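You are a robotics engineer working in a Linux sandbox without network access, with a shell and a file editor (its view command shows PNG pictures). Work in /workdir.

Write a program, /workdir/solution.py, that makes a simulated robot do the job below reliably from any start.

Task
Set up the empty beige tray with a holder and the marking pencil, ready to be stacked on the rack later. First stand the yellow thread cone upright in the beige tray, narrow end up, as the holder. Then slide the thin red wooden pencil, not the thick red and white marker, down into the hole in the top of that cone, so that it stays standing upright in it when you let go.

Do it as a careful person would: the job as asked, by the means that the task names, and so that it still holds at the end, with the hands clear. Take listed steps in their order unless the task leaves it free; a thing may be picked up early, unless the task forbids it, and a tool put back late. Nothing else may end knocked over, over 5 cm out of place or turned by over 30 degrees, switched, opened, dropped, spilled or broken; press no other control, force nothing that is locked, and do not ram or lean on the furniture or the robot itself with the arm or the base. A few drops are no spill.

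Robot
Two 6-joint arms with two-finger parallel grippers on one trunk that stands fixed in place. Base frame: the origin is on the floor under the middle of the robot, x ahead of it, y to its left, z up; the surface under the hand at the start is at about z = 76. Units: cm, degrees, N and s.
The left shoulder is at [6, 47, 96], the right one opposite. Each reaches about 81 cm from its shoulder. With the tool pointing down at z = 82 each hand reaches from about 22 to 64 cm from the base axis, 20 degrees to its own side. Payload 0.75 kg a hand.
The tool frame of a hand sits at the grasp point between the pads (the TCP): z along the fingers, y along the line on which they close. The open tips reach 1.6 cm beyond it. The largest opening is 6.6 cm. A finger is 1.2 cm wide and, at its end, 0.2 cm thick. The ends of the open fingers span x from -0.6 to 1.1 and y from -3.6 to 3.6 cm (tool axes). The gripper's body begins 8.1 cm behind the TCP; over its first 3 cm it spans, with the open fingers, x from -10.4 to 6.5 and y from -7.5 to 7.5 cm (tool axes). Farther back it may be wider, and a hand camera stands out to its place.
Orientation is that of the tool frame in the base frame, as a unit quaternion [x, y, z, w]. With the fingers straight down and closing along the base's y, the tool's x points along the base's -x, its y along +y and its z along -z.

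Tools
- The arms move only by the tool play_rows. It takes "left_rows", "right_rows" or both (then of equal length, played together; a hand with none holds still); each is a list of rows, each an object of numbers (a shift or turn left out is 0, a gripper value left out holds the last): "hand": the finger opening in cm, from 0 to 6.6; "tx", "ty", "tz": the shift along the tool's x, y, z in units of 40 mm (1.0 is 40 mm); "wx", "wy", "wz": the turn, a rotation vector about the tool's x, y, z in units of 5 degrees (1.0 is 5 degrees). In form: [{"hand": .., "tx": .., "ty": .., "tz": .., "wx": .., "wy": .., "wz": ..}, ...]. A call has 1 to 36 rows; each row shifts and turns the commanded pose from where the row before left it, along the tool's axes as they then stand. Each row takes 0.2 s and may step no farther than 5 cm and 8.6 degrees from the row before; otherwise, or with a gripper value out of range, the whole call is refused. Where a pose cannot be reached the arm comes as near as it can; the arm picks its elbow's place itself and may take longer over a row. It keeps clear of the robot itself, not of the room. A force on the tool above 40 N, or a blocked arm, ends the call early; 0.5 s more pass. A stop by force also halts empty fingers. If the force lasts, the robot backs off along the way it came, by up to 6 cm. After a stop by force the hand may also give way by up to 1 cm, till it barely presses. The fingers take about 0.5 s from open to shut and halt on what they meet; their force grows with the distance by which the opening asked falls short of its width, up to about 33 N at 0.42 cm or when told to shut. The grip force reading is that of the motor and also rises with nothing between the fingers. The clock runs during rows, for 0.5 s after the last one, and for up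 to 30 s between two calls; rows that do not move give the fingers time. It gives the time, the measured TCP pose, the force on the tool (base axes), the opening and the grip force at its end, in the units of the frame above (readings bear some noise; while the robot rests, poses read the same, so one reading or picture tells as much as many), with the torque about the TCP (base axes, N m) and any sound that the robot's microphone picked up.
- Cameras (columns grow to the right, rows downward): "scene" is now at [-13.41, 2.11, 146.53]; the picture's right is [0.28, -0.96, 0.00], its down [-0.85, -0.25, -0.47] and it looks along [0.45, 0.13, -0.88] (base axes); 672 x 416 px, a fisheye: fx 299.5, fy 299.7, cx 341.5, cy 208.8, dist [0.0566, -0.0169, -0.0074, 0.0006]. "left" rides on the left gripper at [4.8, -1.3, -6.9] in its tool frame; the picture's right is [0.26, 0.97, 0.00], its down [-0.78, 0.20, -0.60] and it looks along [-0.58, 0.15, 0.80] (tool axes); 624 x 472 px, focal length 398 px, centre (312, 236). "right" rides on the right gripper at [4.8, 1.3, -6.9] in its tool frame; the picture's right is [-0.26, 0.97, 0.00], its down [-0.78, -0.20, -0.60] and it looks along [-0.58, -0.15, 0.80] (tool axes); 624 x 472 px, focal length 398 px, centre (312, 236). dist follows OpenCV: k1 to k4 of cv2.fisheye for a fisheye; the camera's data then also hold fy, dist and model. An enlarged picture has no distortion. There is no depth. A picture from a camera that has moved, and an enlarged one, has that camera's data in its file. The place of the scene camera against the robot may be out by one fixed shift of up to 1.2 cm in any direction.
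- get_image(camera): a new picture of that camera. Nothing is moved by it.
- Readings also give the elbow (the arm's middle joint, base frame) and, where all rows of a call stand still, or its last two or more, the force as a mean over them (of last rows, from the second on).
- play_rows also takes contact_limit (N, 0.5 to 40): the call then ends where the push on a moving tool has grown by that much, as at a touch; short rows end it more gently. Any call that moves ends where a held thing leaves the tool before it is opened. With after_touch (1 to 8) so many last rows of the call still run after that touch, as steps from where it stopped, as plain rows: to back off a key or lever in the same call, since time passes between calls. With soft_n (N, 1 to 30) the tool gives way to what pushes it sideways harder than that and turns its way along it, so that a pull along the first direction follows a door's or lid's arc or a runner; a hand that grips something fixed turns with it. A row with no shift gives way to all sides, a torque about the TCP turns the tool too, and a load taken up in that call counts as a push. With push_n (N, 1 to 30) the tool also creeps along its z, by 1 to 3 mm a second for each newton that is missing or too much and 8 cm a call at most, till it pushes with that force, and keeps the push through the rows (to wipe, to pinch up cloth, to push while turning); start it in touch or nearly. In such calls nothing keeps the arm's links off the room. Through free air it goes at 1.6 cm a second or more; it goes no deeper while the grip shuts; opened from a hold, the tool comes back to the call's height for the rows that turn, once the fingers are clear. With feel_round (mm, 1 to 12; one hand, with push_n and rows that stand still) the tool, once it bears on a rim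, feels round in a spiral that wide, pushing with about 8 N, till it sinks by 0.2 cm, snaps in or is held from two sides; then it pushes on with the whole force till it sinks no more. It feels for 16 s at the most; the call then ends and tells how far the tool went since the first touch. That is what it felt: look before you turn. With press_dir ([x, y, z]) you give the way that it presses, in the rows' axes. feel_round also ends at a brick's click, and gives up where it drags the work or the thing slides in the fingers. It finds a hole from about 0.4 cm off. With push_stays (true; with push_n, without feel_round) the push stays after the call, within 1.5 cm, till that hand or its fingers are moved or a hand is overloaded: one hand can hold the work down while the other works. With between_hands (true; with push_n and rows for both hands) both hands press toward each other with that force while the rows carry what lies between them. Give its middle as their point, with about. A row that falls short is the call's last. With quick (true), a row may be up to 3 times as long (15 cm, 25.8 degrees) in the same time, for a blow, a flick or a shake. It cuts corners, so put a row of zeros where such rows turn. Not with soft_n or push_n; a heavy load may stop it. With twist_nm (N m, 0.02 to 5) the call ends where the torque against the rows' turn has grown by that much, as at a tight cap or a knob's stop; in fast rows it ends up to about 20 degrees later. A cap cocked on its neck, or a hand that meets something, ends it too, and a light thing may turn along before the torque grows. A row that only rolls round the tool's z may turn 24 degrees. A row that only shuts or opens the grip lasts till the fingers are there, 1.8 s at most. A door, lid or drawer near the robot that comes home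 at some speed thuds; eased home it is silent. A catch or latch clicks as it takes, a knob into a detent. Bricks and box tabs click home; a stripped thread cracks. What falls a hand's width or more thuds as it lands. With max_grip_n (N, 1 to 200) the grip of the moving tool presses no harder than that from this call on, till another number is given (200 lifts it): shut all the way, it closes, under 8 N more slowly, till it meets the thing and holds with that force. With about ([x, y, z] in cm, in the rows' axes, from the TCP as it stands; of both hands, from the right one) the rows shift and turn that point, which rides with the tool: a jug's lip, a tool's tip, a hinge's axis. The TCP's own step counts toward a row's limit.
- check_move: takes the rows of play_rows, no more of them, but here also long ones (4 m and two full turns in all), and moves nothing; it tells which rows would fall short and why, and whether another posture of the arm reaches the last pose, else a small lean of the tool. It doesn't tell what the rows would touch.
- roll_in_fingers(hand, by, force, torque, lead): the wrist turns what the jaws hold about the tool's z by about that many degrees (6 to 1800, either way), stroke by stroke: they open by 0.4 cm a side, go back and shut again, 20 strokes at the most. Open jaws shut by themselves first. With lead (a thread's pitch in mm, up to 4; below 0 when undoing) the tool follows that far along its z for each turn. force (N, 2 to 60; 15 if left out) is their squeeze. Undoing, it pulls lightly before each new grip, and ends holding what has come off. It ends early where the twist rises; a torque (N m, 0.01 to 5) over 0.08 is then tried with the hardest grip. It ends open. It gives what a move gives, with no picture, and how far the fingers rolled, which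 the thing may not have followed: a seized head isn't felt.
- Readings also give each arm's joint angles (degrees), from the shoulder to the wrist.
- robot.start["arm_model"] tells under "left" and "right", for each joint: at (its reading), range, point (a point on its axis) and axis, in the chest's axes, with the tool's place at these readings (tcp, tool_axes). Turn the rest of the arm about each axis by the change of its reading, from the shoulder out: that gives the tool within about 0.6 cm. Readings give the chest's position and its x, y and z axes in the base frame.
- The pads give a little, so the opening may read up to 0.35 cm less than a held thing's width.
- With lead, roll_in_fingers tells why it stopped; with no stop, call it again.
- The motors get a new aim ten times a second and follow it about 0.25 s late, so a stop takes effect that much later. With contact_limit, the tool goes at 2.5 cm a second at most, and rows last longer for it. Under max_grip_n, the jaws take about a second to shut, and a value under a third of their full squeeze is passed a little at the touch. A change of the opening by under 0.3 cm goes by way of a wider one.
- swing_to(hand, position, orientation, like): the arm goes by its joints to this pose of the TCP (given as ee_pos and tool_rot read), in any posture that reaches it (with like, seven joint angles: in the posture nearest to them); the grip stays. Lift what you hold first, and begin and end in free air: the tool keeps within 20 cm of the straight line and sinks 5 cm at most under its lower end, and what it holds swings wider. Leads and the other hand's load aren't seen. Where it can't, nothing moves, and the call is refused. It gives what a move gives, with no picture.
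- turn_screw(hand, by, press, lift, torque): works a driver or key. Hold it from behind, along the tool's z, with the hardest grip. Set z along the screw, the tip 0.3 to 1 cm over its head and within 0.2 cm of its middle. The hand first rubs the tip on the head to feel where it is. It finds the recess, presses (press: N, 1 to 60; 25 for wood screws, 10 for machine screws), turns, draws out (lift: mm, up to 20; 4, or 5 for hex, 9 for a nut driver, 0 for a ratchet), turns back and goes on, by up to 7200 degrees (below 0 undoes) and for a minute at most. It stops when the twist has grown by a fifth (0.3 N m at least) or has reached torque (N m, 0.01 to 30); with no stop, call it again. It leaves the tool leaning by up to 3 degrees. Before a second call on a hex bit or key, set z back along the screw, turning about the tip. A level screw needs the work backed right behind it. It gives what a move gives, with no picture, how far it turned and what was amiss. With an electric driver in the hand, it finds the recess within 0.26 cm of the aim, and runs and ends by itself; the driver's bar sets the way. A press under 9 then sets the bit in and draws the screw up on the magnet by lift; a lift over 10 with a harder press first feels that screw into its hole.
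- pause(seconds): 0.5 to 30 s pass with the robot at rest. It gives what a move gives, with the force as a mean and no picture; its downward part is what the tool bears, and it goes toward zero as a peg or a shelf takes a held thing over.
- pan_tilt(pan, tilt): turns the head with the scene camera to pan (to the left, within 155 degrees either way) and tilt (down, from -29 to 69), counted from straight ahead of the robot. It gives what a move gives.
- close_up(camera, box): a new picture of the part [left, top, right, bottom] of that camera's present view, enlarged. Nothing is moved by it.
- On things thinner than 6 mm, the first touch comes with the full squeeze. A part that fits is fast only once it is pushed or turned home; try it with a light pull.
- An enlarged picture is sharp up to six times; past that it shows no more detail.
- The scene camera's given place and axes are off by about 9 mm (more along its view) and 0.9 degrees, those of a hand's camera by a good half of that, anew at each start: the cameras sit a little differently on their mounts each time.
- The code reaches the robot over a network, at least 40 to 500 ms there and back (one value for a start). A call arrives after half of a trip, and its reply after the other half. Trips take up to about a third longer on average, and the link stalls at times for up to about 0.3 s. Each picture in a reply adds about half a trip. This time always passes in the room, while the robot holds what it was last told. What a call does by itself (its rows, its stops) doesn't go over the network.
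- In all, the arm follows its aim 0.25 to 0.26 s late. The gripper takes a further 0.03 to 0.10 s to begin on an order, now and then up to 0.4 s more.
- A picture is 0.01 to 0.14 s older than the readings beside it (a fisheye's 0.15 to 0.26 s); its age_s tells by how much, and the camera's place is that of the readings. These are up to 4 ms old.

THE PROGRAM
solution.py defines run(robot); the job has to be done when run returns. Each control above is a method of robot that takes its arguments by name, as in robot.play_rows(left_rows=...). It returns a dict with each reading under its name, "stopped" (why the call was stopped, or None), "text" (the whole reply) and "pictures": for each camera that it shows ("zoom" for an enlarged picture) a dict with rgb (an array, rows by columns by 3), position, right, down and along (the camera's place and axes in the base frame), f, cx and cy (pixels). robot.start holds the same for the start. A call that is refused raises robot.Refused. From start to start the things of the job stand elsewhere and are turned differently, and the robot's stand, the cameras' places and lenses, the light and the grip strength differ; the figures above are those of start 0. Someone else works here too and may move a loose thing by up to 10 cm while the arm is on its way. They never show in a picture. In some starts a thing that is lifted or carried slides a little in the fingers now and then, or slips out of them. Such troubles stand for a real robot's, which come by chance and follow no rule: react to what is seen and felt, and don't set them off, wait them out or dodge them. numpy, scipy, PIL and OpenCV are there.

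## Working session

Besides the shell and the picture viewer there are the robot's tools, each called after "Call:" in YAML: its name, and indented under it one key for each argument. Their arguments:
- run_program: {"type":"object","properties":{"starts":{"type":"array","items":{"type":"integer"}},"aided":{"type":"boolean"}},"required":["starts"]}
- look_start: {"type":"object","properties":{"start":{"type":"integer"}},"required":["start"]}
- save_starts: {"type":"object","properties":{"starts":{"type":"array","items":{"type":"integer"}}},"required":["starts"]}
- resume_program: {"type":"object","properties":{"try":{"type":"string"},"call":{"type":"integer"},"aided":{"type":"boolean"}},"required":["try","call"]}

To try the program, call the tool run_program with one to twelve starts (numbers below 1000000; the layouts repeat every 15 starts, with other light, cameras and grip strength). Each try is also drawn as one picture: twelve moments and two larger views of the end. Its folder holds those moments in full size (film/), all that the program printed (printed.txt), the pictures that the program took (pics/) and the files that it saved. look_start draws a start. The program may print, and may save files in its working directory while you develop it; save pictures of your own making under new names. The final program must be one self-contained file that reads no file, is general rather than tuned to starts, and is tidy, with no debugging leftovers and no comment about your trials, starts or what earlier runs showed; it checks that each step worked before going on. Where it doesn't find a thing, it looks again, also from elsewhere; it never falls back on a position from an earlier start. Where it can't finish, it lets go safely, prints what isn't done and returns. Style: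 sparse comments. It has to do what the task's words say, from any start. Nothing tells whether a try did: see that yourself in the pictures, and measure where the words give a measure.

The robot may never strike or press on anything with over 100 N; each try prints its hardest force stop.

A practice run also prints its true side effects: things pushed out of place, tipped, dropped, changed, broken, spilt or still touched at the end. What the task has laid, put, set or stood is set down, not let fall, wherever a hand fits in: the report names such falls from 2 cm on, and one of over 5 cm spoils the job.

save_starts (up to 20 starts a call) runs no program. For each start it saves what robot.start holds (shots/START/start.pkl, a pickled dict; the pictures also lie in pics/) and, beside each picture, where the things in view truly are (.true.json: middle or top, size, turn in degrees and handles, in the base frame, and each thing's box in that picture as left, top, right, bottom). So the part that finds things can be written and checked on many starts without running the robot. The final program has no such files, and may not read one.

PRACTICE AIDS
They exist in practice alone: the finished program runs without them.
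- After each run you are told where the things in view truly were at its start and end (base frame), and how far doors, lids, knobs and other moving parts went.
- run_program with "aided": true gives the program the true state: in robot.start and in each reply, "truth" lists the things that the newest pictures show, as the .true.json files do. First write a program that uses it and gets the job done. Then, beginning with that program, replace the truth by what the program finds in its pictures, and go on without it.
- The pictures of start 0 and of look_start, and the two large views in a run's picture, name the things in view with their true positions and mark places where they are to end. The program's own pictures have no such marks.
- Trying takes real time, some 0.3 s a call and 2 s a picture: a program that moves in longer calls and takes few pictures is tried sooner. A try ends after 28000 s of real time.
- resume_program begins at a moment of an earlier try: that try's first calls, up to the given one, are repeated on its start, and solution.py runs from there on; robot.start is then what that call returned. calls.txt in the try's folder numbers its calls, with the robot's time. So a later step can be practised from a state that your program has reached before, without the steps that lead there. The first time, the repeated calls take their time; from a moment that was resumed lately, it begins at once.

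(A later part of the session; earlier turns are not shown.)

Call:
run_program:
  starts: [0]
  aided: true

```text
start 0: the program ran to its end; ended at 18 s after 23 calls; force stops 0; side effects: none; picture: runs/002_start0/film.png
truly, at the start (base frame, cm): thread cone middle [47.5, -7.7, 81.8], turned -63.0 degrees; button tray middle [39.9, 9.8, 77.0], turned 114.0 degrees; pencil middle [51.4, -14.0, 76.4], turned -1.0 degrees; pocket piece middle [61.5, -3.0, 76.0]; lamp button middle [66.1, -24.5, 79.7], slid to -0.0 (shut 0.0, open 0.2); lamp gooseneck middle [72.8, -25.7, 92.3], turned to 0.2 degrees (shut 0.0, open -30.0); gooseneck lamp middle [64.5, -24.5, 77.7], turned 90.0 degrees; marker pen middle [42.5, -47.8, 76.9], turned 90.0 degrees; table drawer middle [47.7, 11.0, 66.2], slid to 0.0 (shut 0.0, open 22.0)
truly, at the end (base frame, cm): thread cone middle [47.5, -7.7, 81.8], turned -63.0 degrees; button tray middle [39.9, 9.8, 77.0], turned 114.0 degrees; pencil middle [51.4, -14.0, 76.4], turned -1.0 degrees; pocket piece middle [61.5, -3.0, 76.0]; table drawer middle [47.7, 11.0, 66.2], slid to 0.0 (shut 0.0, open 22.0)
truly, parts that move: lamp button slides from 0 (shut) to 2 (open) mm: -0 at the start, -0 to -0 on the way, -0 at the end; lamp gooseneck turns from 0 (shut) to -30 (open) degrees: 0.2 at the start, 0.2 to 0.2 on the way, 0.2 at the end; table drawer slides from 0 (shut) to 220 (open) mm: 0 at the start, 0 to 0 on the way, 0 at the end
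6] [-0.001, 1.0, -0.003, -0.001]
10.3 [32.11, -9.22, 106.47] [0.0, 1.0, -0.003, -0.001]
11.1 [32.12, -9.21, 106.48] [-0.001, 1.0, -0.003, -0.001]
11.8 [32.25, -9.25, 106.47] [-0.001, 1.0, -0.003, -0.001]
12.7 [32.26, -9.24, 106.48] [-0.001, 1.0, -0.003, -0.001]
13.4 [32.26, -9.24, 106.48] [-0.001, 1.0, -0.003, -0.001]
14.2 [32.26, -9.24, 106.47] [0.0, 1.0, -0.003, -0.001]
15.0 [32.19, -9.29, 106.36] [0.0, 1.0, -0.005, -0.002]
15.8 [32.14, -9.27, 106.29] [0.0, 1.0, -0.005, -0.002]
{'stopped': None, 'text': 'right hand would fall short: row 1 (row 1: the arm is stretched; short by 29.8 cm and 0.0 degrees; no clear posture reaches the last pose from here)', 'right hand would fall short': 'row 1 (row 1: the arm is stretched; short by 29.8 cm and 0.0 degrees; no clear posture reaches the last pose from here)', 'truth': [{'name': 'thread cone', 'centre': [47.5, -7.7, 81.8], 'size': [6.2, 6.2, 11.6], 'yaw': -63.0, 'tilt': 0, 'foot_top_z': [76.0, 87.6]}, {'name': 'button tray', 'centre': [39.9, 9.8, 77.0], 'size': [20.0, 14.0, 2.0], 'yaw': 114.0, 'tilt': 0, 'foot_top_z': [76.0, 78.0]}, {'name': 'pencil', 'centre': [51.4, -14.0, 76.4], 'size': [17.2, 0.8, 0.8], 'yaw': -1.0, 'tilt': 0, 'foot_top_z': [76.0, 76.8]}, {'name': 'pocket piece', 'centre': [61.5, -3.0, 76.0], 'corners': [[56.5, 3.0, 76.0], [56.5, -9.0, 76.0], [66.5, -9.0, 76.0], [66.5, 3.0, 76.0]], 'top_z': 76.0}, {'name': 'table drawer', 'centre': [47.7, 11.0, 66.2], 'handles': [[30.4, 11.0, 67.5]], 'moves': 'slides', 'axis': [-1.0, 0.0, 0.0], 'now': 0.0, 'shut_open': [0.0, 22.0]}], 'pictures': {}}
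time_s: 17.7
left_ee_pos: [28.06, 7.66, 106.18]
left_tool_rot: [0.0, 1.0, 0.006, -0.002]
left_force: [-1.0, 2.1, -1.9]
left_mean force: [-0.95, 2.01, -1.25]
left_ft_torque: [-0.07, -0.04, -0.02]
left_grip_width: 6.58
left_grasp_force: 0.1
left_joint angles: [60.8, 19.5, 0.0, 63.1, -0.1, 98.1, 60.7]
left_elbow: [13.6, 33.74, 122.29]
right_ee_pos: [32.07, -9.27, 106.06]
right_tool_rot: [0.0, 1.0, -0.007, -0.003]
right_force: [-0.2, 0.9, -0.2]
right_mean force: [2.29, 1.84, 1.29]
right_ft_torque: [0.19, -0.09, 0.05]
right_grip_width: 0.83
right_grasp_force: 0.0
right_joint angles: [55.4, 21.4, 0.0, 60.5, -0.1, 99.1, 55.4]
right_elbow: [15.4, -33.65, 121.75]
right joints allow a turn about the tool's z of: [120.0, -230.0]
chest position: [-0.02, -0.01, 96.0]
chest axes: [[1.0, 0.0, 0.0], [0.0, 1.0, 0.0], [0.0, 0.0, 1.0]]
head pan, tilt: [-9.9, 54.9]
taken dict_keys(['stopped', 'text', 'taken', 'truth', 'pictures'])
```

```bash
cd /workdir/runs/002_start0; ls . pics film; cat calls.txt; cut -c1-400 printed.txt | grep -v '^left_\|^chest' | head -70
```

```text
.:
calls.txt
film
film.png
pics
printed.txt
solution.py

film:
00_0s.png
01_0s.png
02_6s.png
03_6s.png
04_6s.png
05_11s.png
06_11s.png
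07_18s.png
08_18s.png
09_18s.png
10_18s.png
11_18s.png

pics:
000_left.json
000_left.png
000_right.json
000_right.png
000_scene.json
000_scene.png
001_zoom.json
001_zoom.png
002_zoom.json
002_zoom.png
003_zoom.json
003_zoom.png
026_right.json
026_right.png
1 0.1 s close_up
2 0.3 s close_up
3 0.5 s close_up
4 1.9 s pan_tilt
5 3.1 s play_rows
6 4.3 s play_rows
7 5.5 s play_rows
8 6.3 s play_rows
9 7.1 s play_rows
10 7.9 s play_rows
11 8.7 s play_rows
12 9.5 s play_rows
13 10.3 s play_rows
14 11.1 s play_rows
15 11.8 s play_rows
16 12.7 s play_rows
17 13.4 s play_rows
18 14.2 s play_rows
19 15.0 s play_rows
20 15.8 s play_rows
21 15.9 s check_move
22 17.7 s play_rows
23 17.8 s get_image
/workdir/runs/002_start0 ['.link', 'solution.py', 'printed.txt', 'pics'] ['Refused', 'start']
[{'name': 'thread cone', 'centre': [47.5, -7.7, 81.8], 'size': [6.2, 6.2, 11.6], 'yaw': -63.0, 'tilt': 0, 'foot_top_z': [76.0, 87.6]}, {'name': 'button tray', 'centre': [39.9, 9.8, 77.0], 'size': [20.0, 14.0, 2.0], 'yaw': 114.0, 'tilt': 0, 'foot_top_z': [76.0, 78.0]}, {'name': 'pencil', 'centre': [51.4, -14.0, 76.4], 'size': [17.2, 0.8, 0.8], 'yaw': -1.0, 'tilt': 0, 'foot_top_z': [76.0, 76.8]}, {'
6.34 times; it has an f, cx and cy of its own
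dict_keys(['stopped', 'text', '6.34 times; it has an f, cx and cy of its own', 'truth', 'pictures']) {'position': array([-13.41,   2.11, 146.53]), 'right': array([ 0.2791, -0.9603,  0.    ]), 'down': array([-0.8485, -0.2466, -0.4682]), 'along': array([ 0.4496,  0.1306, -0.8836]), 'f': 1899.2, 'cx': -376.0, 'cy': 760.5, 'age_s': 0.242, 'rgb': (672, 672, 3)}
{'position': array([ 27.24, -13.95, 113.18]), 'right': array([ 0.2573,  0.9663, -0.0107]), 'down': array([ 0.7782, -0.2006,  0.5951]), 'along': array([ 0.5729, -0.1615, -0.8035]), 'f': 1174.1, 'cx': 22.9, 'cy': 342.2, 'age_s': 0.028, 'rgb': (472, 624, 3)}
time_s: 1.9
right_ee_pos: [31.99, -15.24, 106.23]
right_tool_rot: [0.0, 1.0, -0.005, -0.003]
right_force: [-1.6, -4.4, -3.9]
right_ft_torque: [0.19, -0.05, 0.01]
right_grip_width: 6.59
right_grasp_force: 0.1
right_joint angles: [50.7, 10.5, 0.0, 76.1, 0.0, 94.1, 50.6]
right_elbow: [13.13, -38.11, 124.31]
head pan, tilt: [-9.9, 54.9] dict_keys([])
time_s: 3.1
right_ee_pos: [31.91, -13.47, 106.5]
right_tool_rot: [-0.001, 1.0, -0.003, -0.001]
right_force: [-9.7, -13.1, -8.2]
right_mean force: [-9.18, -12.69, -8.39]
right_ft_torque: [0.37, -0.2, 0.04]
right_grip_width: 6.59
right_grasp_force: 0.0
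right_joint angles: [52.3, 13.1, 0.0, 72.0, -0.1, 95.3, 52.2]
right_elbow: [13.48, -36.67, 123.85]
right joints allow a turn about the tool's z of: [120.0, -220.0]
head pan, tilt: [-9.9, 54.9] dict_keys([])
time_s: 4.3
right_ee_pos: [31.9, -11.47, 106.45]
right_tool_rot: [-0.001, 1.0, -0.003, -0.001]
right_force: [-10.5, -15.0, -9.0]
right_mean force: [-9.54, -14.0, -8.52]
right_ft_torque: [0.37, -0.2, 0.06]
right_grip_width: 6.59
right_grasp_force: 0.1
right_joint angles: [54.0, 16.6, 0.0, 67.0, -0.1, 96.8, 53.9]
right_elbow: [14.45, -35.57, 123.14]
right joints allow a turn about the tool's z of: [120.0, -220.0]
head pan, tilt: [-9.9, 54.9] dict_keys([])
time_s: 5.5
right_ee_pos: [31.97, -9.44, 106.47]
right_tool_rot: [0.0, 1.0, -0.003, -0.001]
right_force: [-10.4, -16.6, -8.4]
right_mean force: [-9.82, -15.37, -9.02]
right_ft_torque: [0.35, -0.17, 0.04]
right_grip_width: 6.59
right_grasp_force: 0.1
right_joint angles: [55.4, 20.6, 0.0, 60.9, -0.1, 98.9, 55.3]
right_elbow: [15.21, -33.68, 122.26]
right joints allow a turn about the tool's z of: [120.0, -230.0]
head pan, tilt: [-9.9, 54.9] dict_keys([])
[31.97, -9.43, 106.48] [0.0, 1.0, -0.003, -0.001]
[31.97, -9.42, 106.48] [0.0, 1.0, -0.003, -0.001]
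[31.97, -9.41, 106.49] [0.0, 1.0, -0.003, -0.001]
8.7 [32.04, -9.35, 106.51] [-0.001, 1.0, -0.003, -0.001]
9.5 [32.06, -9.32, 106.46] [-0.001, 1.0, -0.003, -0.001]
10.3 [32.11, -9.22, 106.47] [0.0, 1.0, -0.003, -0.001]
11.1 [32.12, -9.21, 106.48] [-0.001, 1.0, -0.003, -0.001]
11.8 [32.25, -9.25, 106.47] [-0.001, 1.0, -0.003, -0.001]
12.7 [32.26, -9.24, 106.48] [-0.001, 1.0, -0.003, -0.001]
13.4 [32.26, -9.24, 106.48] [-0.001, 1.0, -0.003, -0.001]
14.2 [32.26, -9.24, 106.47] [0.0, 1.0, -0.003, -0.001]
15.0 [32.19, -9.29, 106.36] [0.0, 1.0, -0.005, -0.002]
15.8 [32.14, -9.27, 106.29] [0.0, 1.0, -0.005, -0.002]
{'stopped': None, 'text': 'right hand would fall short: row 1 (row 1: the arm is stretched; short by 29.8 cm and 0.0 degrees; no clear posture reaches the last pose from here)', 'right hand would fall short': 'row 1 (row 1: the arm is stretched; short by 29.8 cm and 0.0 degrees; no clear posture reaches the last pose from here)', 'truth': [{'name': 'thread cone', 'centre': [47.5, -7.7, 81.8], 'siz
time_s: 17.7
right_ee_pos: [32.07, -9.27, 106.06]
right_tool_rot: [0.0, 1.0, -0.007, -0.003]
right_force: [-0.2, 0.9, -0.2]
right_mean force: [2.29, 1.84, 1.29]
```

```bash
cd /workdir/runs/002_start0/pics; python3 -c "
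from PIL import Image
im=Image.new('RGB',(1344,1144))
im.paste(Image.open('001_zoom.png'),(0,0));im.paste(Image.open('002_zoom.png'),(672,0));im.paste(Image.open('003_zoom.png'),(0,672));im.paste(Image.open('026_right.png'),(672,672));im.save('/tmp/a.png')"; cat 001_zoom.json 002_zoom.json
```

```text
{"position": [-13.41, 2.11, 146.53], "right": [0.2791, -0.9603, 0.0], "down": [-0.8485, -0.2466, -0.4682], "along": [0.4496, 0.1306, -0.8836], "f": 1899.2, "cx": -376.0, "cy": 760.5, "age_s": 0.242}{"position": [-13.41, 2.11, 146.53], "right": [0.279, -0.9603, 0.0], "down": [-0.8485, -0.2466, -0.4682], "along": [0.4496, 0.1306, -0.8836], "f": 557.9, "cx": 45.7, "cy": 653.9, "age_s": 0.246}
```

View /tmp/a.png

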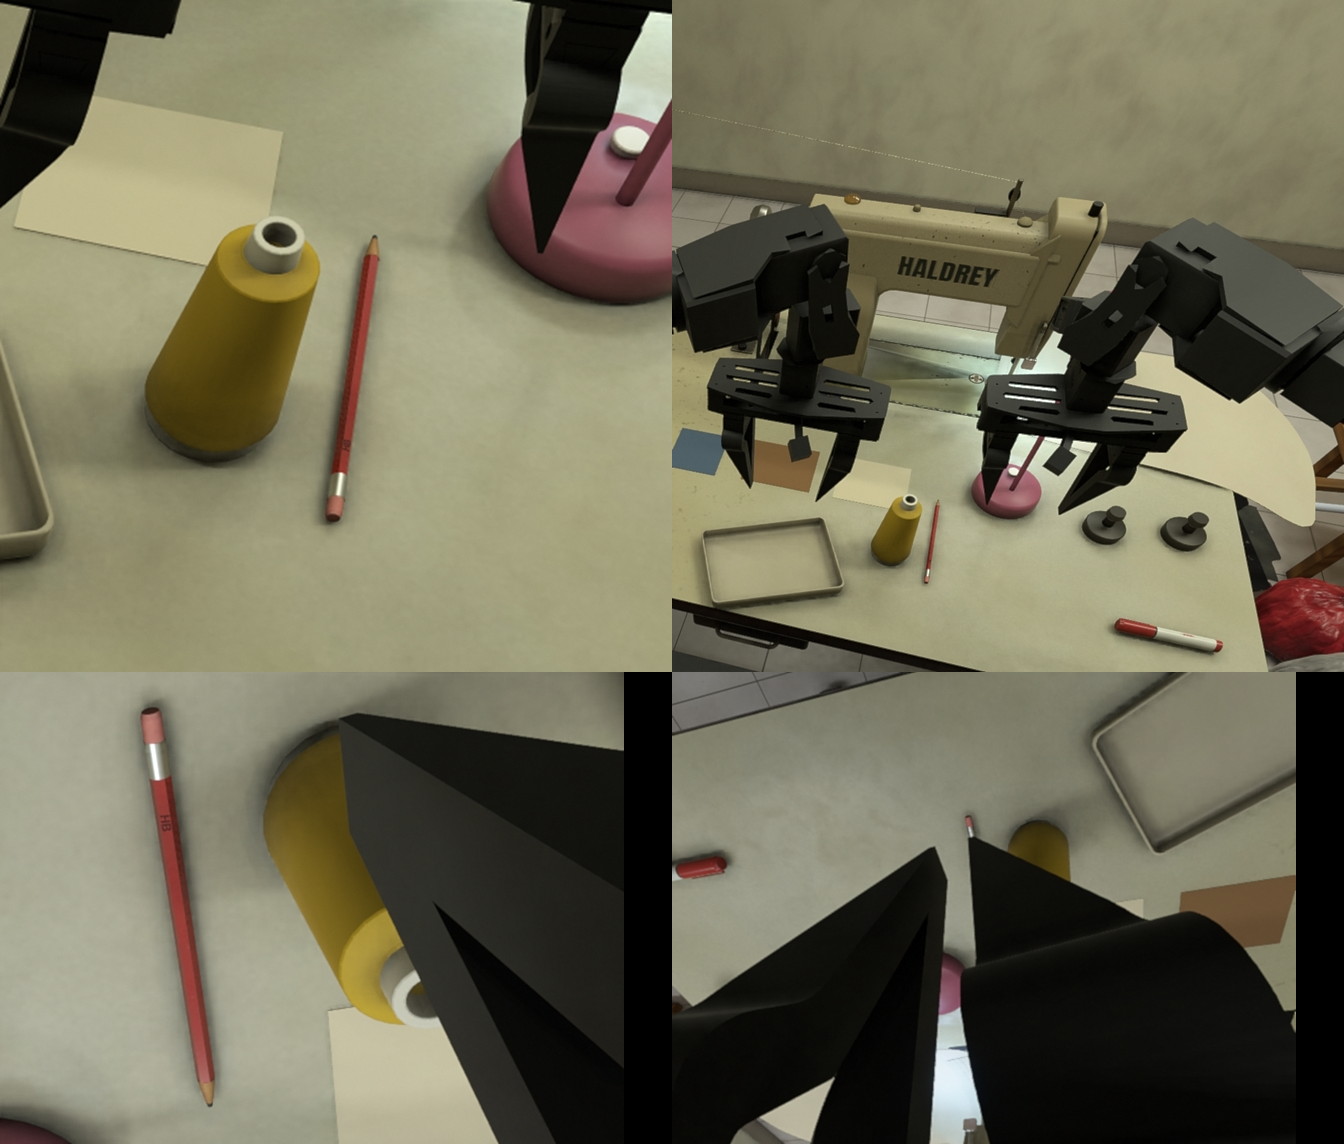

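```bash
cd /workdir/dev; cat > lib0.py <<'E'
import numpy as np, cv2, json, pickle
from scipy.spatial.transform import Rotation as Rot
UP=np.array([0,0,1.])
def unit(v): v=np.asarray(v,float); return v/np.linalg.norm(v)
def rotv(v): return Rot.from_rotvec(v).as_matrix()
def logr(R): return Rot.from_matrix(R).as_rotvec()
def frame(z,x):
    z=unit(z); x=unit(np.asarray(x,float)-z*np.dot(x,z)); return np.column_stack([x,np.cross(z,x),z])
class Cam:
    def __init__(s,d):
        s.rgb=d.get('rgb'); s.p=np.array(d['position'],float)
        s.R=Rot.from_matrix(np.column_stack([d['right'],d['down'],d['along']])).as_matrix()
        s.f=d['f']; s.fy=d.get('fy',d['f']); s.c=np.array([d['cx'],d['cy']]); s.dist=d.get('dist')
    def proj(s,P):
        q=(np.asarray(P,float)-s.p)@s.R
        if s.dist is None: return q[...,:2]/q[...,2:]*[s.f,s.fy]+s.c
        r=np.hypot(q[...,0],q[...,1]); t=np.arctan2(r,q[...,2]); k=s.dist
        td=t*(1+k[0]*t**2+k[1]*t**4+k[2]*t**6+k[3]*t**8)
        return q[...,:2]*(td/np.maximum(r,1e-9))[...,None]*[s.f,s.fy]+s.c
    def ray(s,uv):
        m=(np.asarray(uv,float)-s.c)/[s.f,s.fy]
        if s.dist is not None:
            td=np.maximum(np.linalg.norm(m,axis=-1),1e-9); t=td.copy(); k=s.dist
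            for _ in range(8): t=td/(1+k[0]*t**2+k[1]*t**4+k[2]*t**6+k[3]*t**8)
            m=m*(np.tan(t)/td)[...,None]
        d=np.concatenate([m,np.ones(m.shape[:-1]+(1,))],-1)@s.R.T
        return d/np.linalg.norm(d,axis=-1,keepdims=True)
    def hit(s,uv,z):
        d=s.ray(uv); return s.p+d*((z-s.p[2])/d[...,2:])
class Arm:
    def __init__(s,bot,side):
        s.bot=bot; s.side=side; s.p,s.R=s.pose()
    def pose(s):
        r=s.bot.r; return np.array(r[s.side+'_ee_pos']),Rot.from_quat(r[s.side+'_tool_rot']).as_matrix()
    def play(s,rows,**kw):
        r=s.bot.robot.play_rows(**{s.side+'_rows':rows},**kw); s.bot.r=r; return r
    def go(s,p,R=None,hand=None,step=2.5,turn=6,rest=0,**kw):
        p=np.array(p,float); R=s.R if R is None else R
        w=logr(s.R.T@R); n=max(1,int(np.ceil(max(np.linalg.norm(p-s.p)/step,np.degrees(np.linalg.norm(w))/turn))))
        rows=[]
        for i in range(n):
            t=(s.R@rotv(w*i/n)).T@(p-s.p)/n/4; v=np.degrees(w)/n/5
            rows.append(dict(zip(['tx','ty','tz','wx','wy','wz'],map(float,[*t,*v]))))
        if hand is not None: rows[0]['hand']=hand
        rows+=[{}]*rest
        for i in range(0,len(rows),36): r=s.play(rows[i:i+36],**kw)
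        s.p,s.R=p,R
        return r
    def swing(s,p,R,like=None):
        kw={} if like is None else {'like':list(map(float,like))}
        s.bot.r=s.bot.robot.swing_to(hand=s.side,position=list(map(float,p)),orientation=list(map(float,Rot.from_matrix(R).as_quat())),**kw)
        s.p,s.R=np.array(p,float),R; return s.bot.r
    def rep(s,tag=''):
        p,R=s.pose(); r=s.bot.r
        print(tag,'t',r['time_s'],'pos',p,'err',np.round(p-s.p,2),'rot',np.round(np.degrees(logr(R@s.R.T)),1),'F',r[s.side+'_force'],'w',r[s.side+'_grip_width'],r[s.side+'_grasp_force'],'q',r[s.side+'_joint angles'],r['stopped'])
class Bot:
    def __init__(s,robot):
        s.robot=robot; s.r=robot.start; s.L=Arm(s,'left'); s.Rt=Arm(s,'right'); s.scene=Cam(robot.start['pictures']['scene'])
    def head(s,pan,tilt):
        s.r=s.robot.pan_tilt(pan=pan,tilt=tilt); s.scene=Cam(s.robot.get_image(camera='scene')['pictures']['scene'])
    def zoom(s,P,half):
        uv=s.scene.proj(P); h=half*s.scene.f/np.linalg.norm(np.array(P)-s.scene.p)
        r=s.robot.close_up(camera='scene',box=[float(uv[0]-h),float(uv[1]-h),float(uv[0]+h),float(uv[1]+h)])
        return Cam(r['pictures']['zoom'])
    def truth(s,name,near=None):
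        t=[t for t in s.r['truth'] if t['name']==name and t['centre'][1]<22]
        return t[0] if t else None
E
cat > e2.py <<'E'
def run(robot):
    b=Bot(robot); A=b.Rt; L=b.L
    L.go([30,35,108]); L.rep('L')
    b.head(-5,50)
    P=np.array([28,-5,104.])
    A.go(P); A.rep('a')
    b.zoom(P+[0,0,9],16)
    for yaw in (90,180):
        A.go(P,frame([0,0,-1],rotv(np.radians([0,0,yaw]))@[-1,0,0])); A.rep(yaw)
        b.zoom(P+[0,0,9],16)
    A.go(P,frame([0,0,-1],rotv(np.radians([0,0,60]))@[-1,0,0])); A.rep(60)
    rad=unit([22,42,0])
    A.go(P,frame(rad,-UP),hand=0.8); A.rep('hor')
    for i in range(3):
        A.go(P,rest=3); A.rep('rest')
    b.zoom(P-rad*8,16)
    b.zoom(P-rad*2,6)
    robot.get_image(camera='right')
    b.zoom([47.5,-7.7,82],7)
    b.zoom([39.9,9.8,77],13)
E
cat lib0.py e2.py > ../solution.py
```

```text
(no output)
```

Call:
run_program:
  starts: [0]
  aided: true

```text
start 0: the program ran to its end; ended at 28 s after 19 calls; force stops 0; side effects: none; picture: runs/003_start0/film.png
truly, at the start (base frame, cm): thread cone middle [47.5, -7.7, 81.8], turned -63.0 degrees; button tray middle [39.9, 9.8, 77.0], turned 114.0 degrees; pencil middle [51.4, -14.0, 76.4], turned -1.0 degrees; pocket piece middle [61.5, -3.0, 76.0]; lamp button middle [66.1, -24.5, 79.7], slid to -0.0 (shut 0.0, open 0.2); lamp gooseneck middle [72.8, -25.7, 92.3], turned to 0.2 degrees (shut 0.0, open -30.0); gooseneck lamp middle [64.5, -24.5, 77.7], turned 90.0 degrees; marker pen middle [42.5, -47.8, 76.9], turned 90.0 degrees; table drawer middle [47.7, 11.0, 66.2], slid to 0.0 (shut 0.0, open 22.0)
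truly, at the end (base frame, cm): thread cone middle [47.5, -7.7, 81.8], turned -63.0 degrees; button tray middle [39.9, 9.8, 77.0], turned 114.0 degrees; pencil middle [51.4, -14.0, 76.4], turned -1.0 degrees; thread cone middle [63.0, 44.0, 88.2], turned 90.0 degrees; pocket piece middle [61.5, -3.0, 76.0]; test swatch middle [61.0, 28.0, 76.0]
truly, parts that move: lamp button slides from 0 (shut) to 2 (open) mm: -0 at the start, -0 to -0 on the way, -0 at the end; lamp gooseneck turns from 0 (shut) to -30 (open) degrees: 0.2 at the start, 0.2 to 0.2 on the way, 0.2 at the end; table drawer slides from 0 (shut) to 220 (open) mm: 0 at the start, 0 to 0 on the way, 0 at the end
L t 3.2 pos [ 30.33  34.82 107.71] err [ 0.33 -0.18 -0.29] rot [-0.3  0.5  0. ] F [10.0, -5.3, 3.9] w 6.58 0.1 q [26.5, -15.9, 0.0, 103.6, 0.2, 93.1, 26.5] None
a t 6.3 pos [ 27.97  -5.18 104.23] err [-0.03 -0.18  0.23] rot [ 0.  -0.5  0. ] F [-8.1, -18.0, -9.1] w 6.59 0.1 q [62.3, 23.7, 0.0, 60.2, -0.1, 96.5, 62.3] None
90 t 10.4 pos [ 28.01  -5.09 104.21] err [ 0.01 -0.09  0.21] rot [-0.4 -0.2 -0.4] F [-1.7, -2.0, 0.9] w 6.59 0.0 q [62.5, 23.9, 0.0, 60.1, -0.5, 96.3, -27.2] None
180 t 14.2 pos [ 28.08  -4.94 104.  ] err [0.08 0.06 0.  ] rot [-0.1 -0.5 -0.6] F [4.6, 8.4, 6.3] w 6.59 0.1 q [62.5, 23.9, 0.0, 60.4, -0.5, 95.6, -117.0] None
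60 t 19.2 pos [ 27.98  -4.99 104.02] err [-0.02  0.01  0.02] rot [-0.2 -0.3  0.3] F [-3.5, -7.8, -4.9] w 6.59 0.0 q [62.5, 23.9, 0.0, 60.4, -0.3, 95.9, 2.2] None
hor t 23.2 pos [ 27.94  -4.97 104.63] err [-0.06  0.03  0.63] rot [ 0.1 -0.2  0.1] F [1.7, 1.0, 6.3] w 0.82 0.2 q [62.3, 0.7, 0.0, 134.6, -0.3, -45.4, 0.0] None
rest t 24.6 pos [ 27.94  -5.   104.59] err [-0.06  0.    0.59] rot [ 0.2 -0.2  0.3] F [1.4, 1.2, 6.9] w 0.82 0.0 q [62.3, 0.8, 0.0, 134.7, -0.3, -45.7, 0.0] None
rest t 26.0 pos [ 27.91  -5.02 104.57] err [-0.09 -0.02  0.57] rot [ 0.1 -0.2  0.2] F [0.4, 0.0, 7.3] w 0.82 0.0 q [62.3, 0.8, 0.0, 134.7, -0.3, -45.8, 0.0] None
rest t 27.4 pos [ 27.91  -5.03 104.54] err [-0.09 -0.03  0.54] rot [ 0.1 -0.2  0.2] F [0.3, 0.6, 6.5] w 0.82 0.1 q [62.3, 0.8, 0.0, 134.8, -0.3, -45.8, 0.0] None
```

```bash
cd /workdir; cat > dev/mont.py <<'E'
import sys
from PIL import Image, ImageDraw
def mont(files,cols,w,out='/tmp/a.png'):
    ims=[Image.open(f).convert('RGB') for f in files]
    ims=[i.resize((w,int(i.height*w/i.width)),Image.LANCZOS) for i in ims]
    rows=[ims[i:i+cols] for i in range(0,len(ims),cols)]
    H=sum(max(i.height for i in r) for r in rows)
    im=Image.new('RGB',(w*cols,H)); y=0;k=0
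    for r in rows:
        for j,i in enumerate(r):
            im.paste(i,(j*w,y)); ImageDraw.Draw(im).text((j*w+3,y+2),files[k].split('/')[-1][:-4],fill=(0,255,255)); k+=1
        y+=max(i.height for i in r)
    im.save(out)
if __name__=='__main__': mont(sys.argv[3:],int(sys.argv[1]),int(sys.argv[2]))
E
ls runs/003_start0/pics/*.png; python3 dev/mont.py 3 480 $(ls runs/003_start0/pics/*zoom.png | head -5) $(ls runs/003_start0/pics/*right.png | tail -1)
```

```text
runs/003_start0/pics/000_left.png
runs/003_start0/pics/000_right.png
runs/003_start0/pics/000_scene.png
runs/003_start0/pics/003_scene.png
runs/003_start0/pics/005_zoom.png
runs/003_start0/pics/008_zoom.png
runs/003_start0/pics/010_zoom.png
runs/003_start0/pics/018_zoom.png
runs/003_start0/pics/019_zoom.png
runs/003_start0/pics/020_right.png
runs/003_start0/pics/021_zoom.png
runs/003_start0/pics/022_zoom.png
```

View /tmp/a.png

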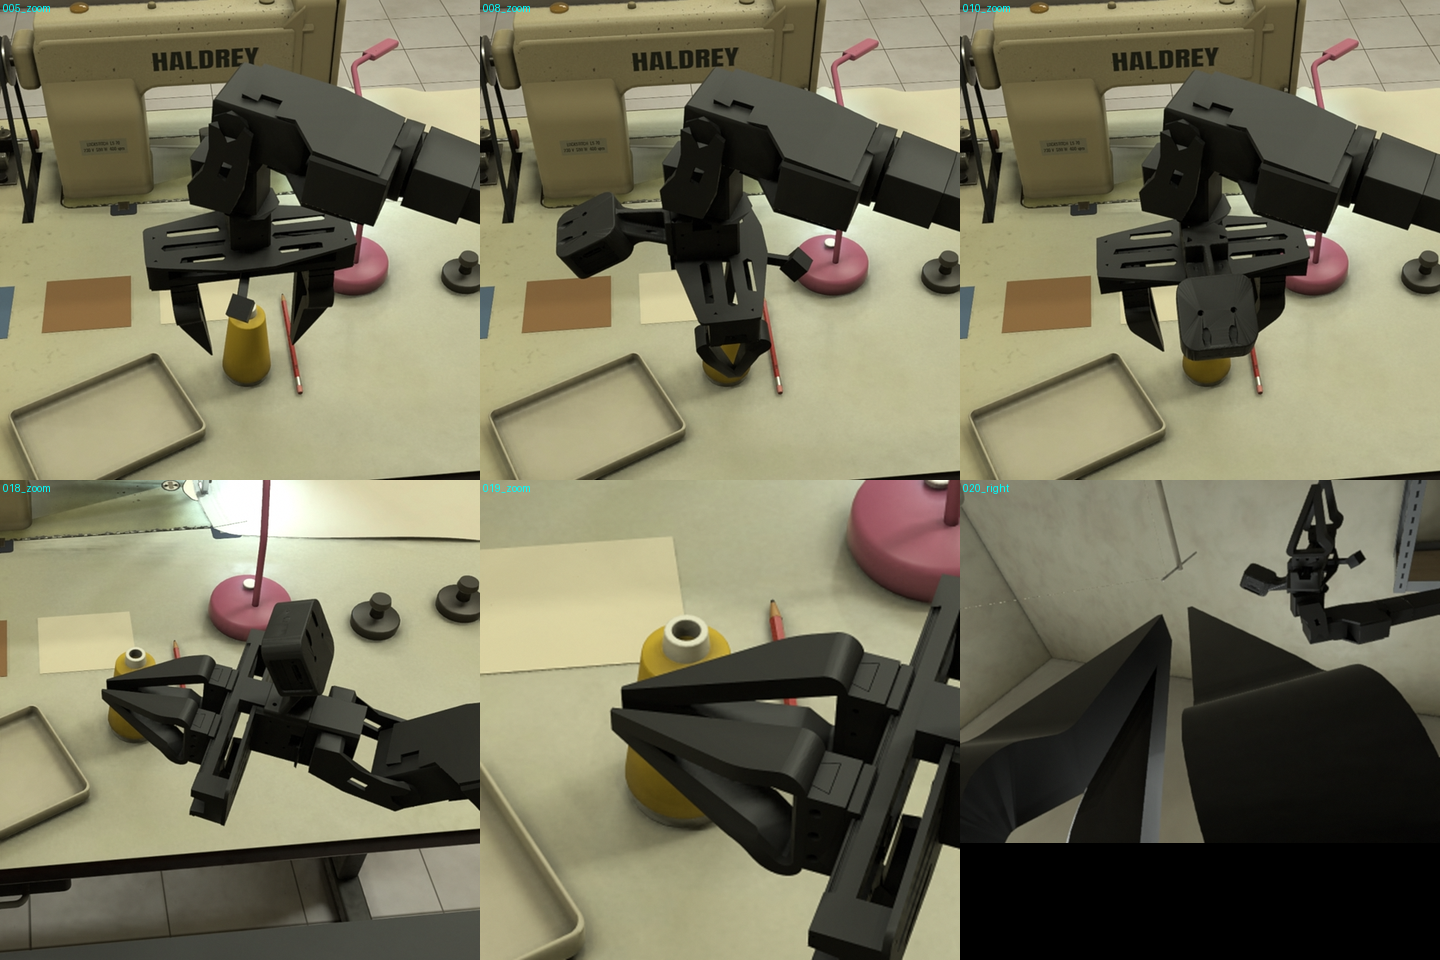

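```bash
cd /workdir; cat > dev/d.py <<'E'
import sys; sys.path.insert(0,'/workdir/dev')
from lib0 import *
def load(f):
    f=f[:-4] if f.endswith('.png') else f
    d=json.load(open(f+'.json')); d['rgb']=cv2.imread(f+'.png')[...,::-1].copy(); return d
def show(rgb,f='/tmp/a.png'): cv2.imwrite(f,rgb[...,::-1])
E
cat > /tmp/t.py <<'E'
from d import *
from scipy.optimize import least_squares
c=Cam(load('runs/002_start0/pics/001_zoom'))
S=3; x0,y0=120,190
im=cv2.resize(c.rgb[y0:y0+340,x0:x0+290],None,fx=S,fy=S,interpolation=cv2.INTER_CUBIC)
top=c.hit([279,235],87.6); print(top)
print('pencil',c.hit([375,235],76.4),c.hit([332,519],76.4))
t=np.linspace(0,2*np.pi,60)
for r,z in [(0.65,87.6),(1.1,87.6),(1.1,86.2),(2.15,86.1),(3.1,77.2),(3.0,76.0)]:
    P=np.c_[top[0]+r*np.cos(t),top[1]+r*np.sin(t),t*0+z]
    for u in (c.proj(P)-[x0,y0]+.5)*S-.5: cv2.circle(im,tuple(int(round(a)) for a in u),1,(0,0,255),-1)
show(im)
# platform edge
for s in (1,5,6,11):
    d=pickle.load(open(f'shots/{s}/start.pkl','rb')); k=Cam(d['pictures']['scene'])
    uv={1:[(200,302),(330,297),(500,273)],5:[(300,262),(450,294)],6:[(250,287),(400,190)],11:[(250,262),(450,270)]}[s]
    print(s,[np.round(k.hit(u,z),1) for u in uv for z in (83.3,)],np.round(k.hit(uv[0],76),1))
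E
PYTHONPATH=dev python3 /tmp/t.py
```

```text
Traceback (most recent call last):
  File "/tmp/t.py", line 1, in <module>
    from d import *
  File "/workdir/dev/d.py", line 2, in <module>
    from lib0 import *
  File "/workdir/dev/lib0.py", line 1, in <module>
    import numpy as np, cv2, json, pickle
ModuleNotFoundError: No module named 'cv2'
```

View /tmp/a.png

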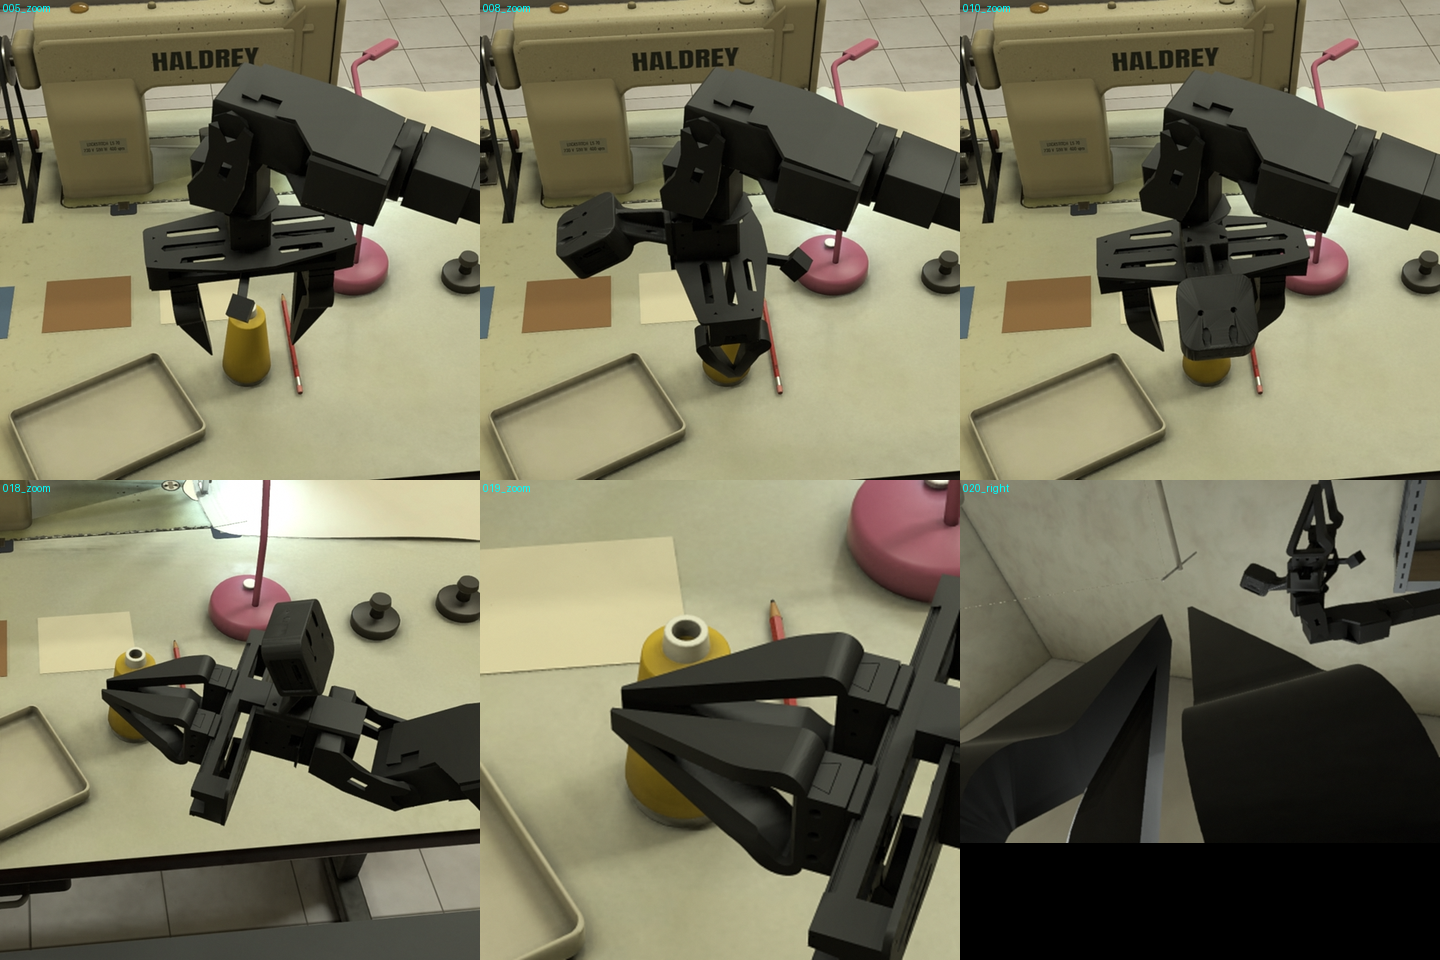

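```bash
cd /workdir; echo $PYTHONPATH; cat > py <<'E'
#!/bin/bash
cd /workdir; PYTHONPATH=$PYTHONPATH:/workdir/dev exec python3 "$@"
E
chmod +x py; rm /tmp/a.png; ./py /tmp/t.py
```

```text
[47.59648791 -8.22982936 87.6       ]
pencil [ 60.50321544 -14.70930801  76.4       ] [ 42.88780845 -14.56835419  76.4       ]
1 [array([18.5, 30.7, 83.3]), array([18. , -1.3, 83.3]), array([ 18.3, -46.1,  83.3])] [21.9 34.3 76. ]
5 [array([14.5, 18.8, 83.3]), array([ 14.5, -17. ,  83.3])] [17.5 20.7 76. ]
6 [array([10.5,  1. , 83.3]), array([  8.6, -42.3,  83.3])] [13.4  1.7 76. ]
11 [array([20.6, 24.8, 83.3]), array([ 20.8, -24.6,  83.3])] [24.2 27.6 76. ]
```

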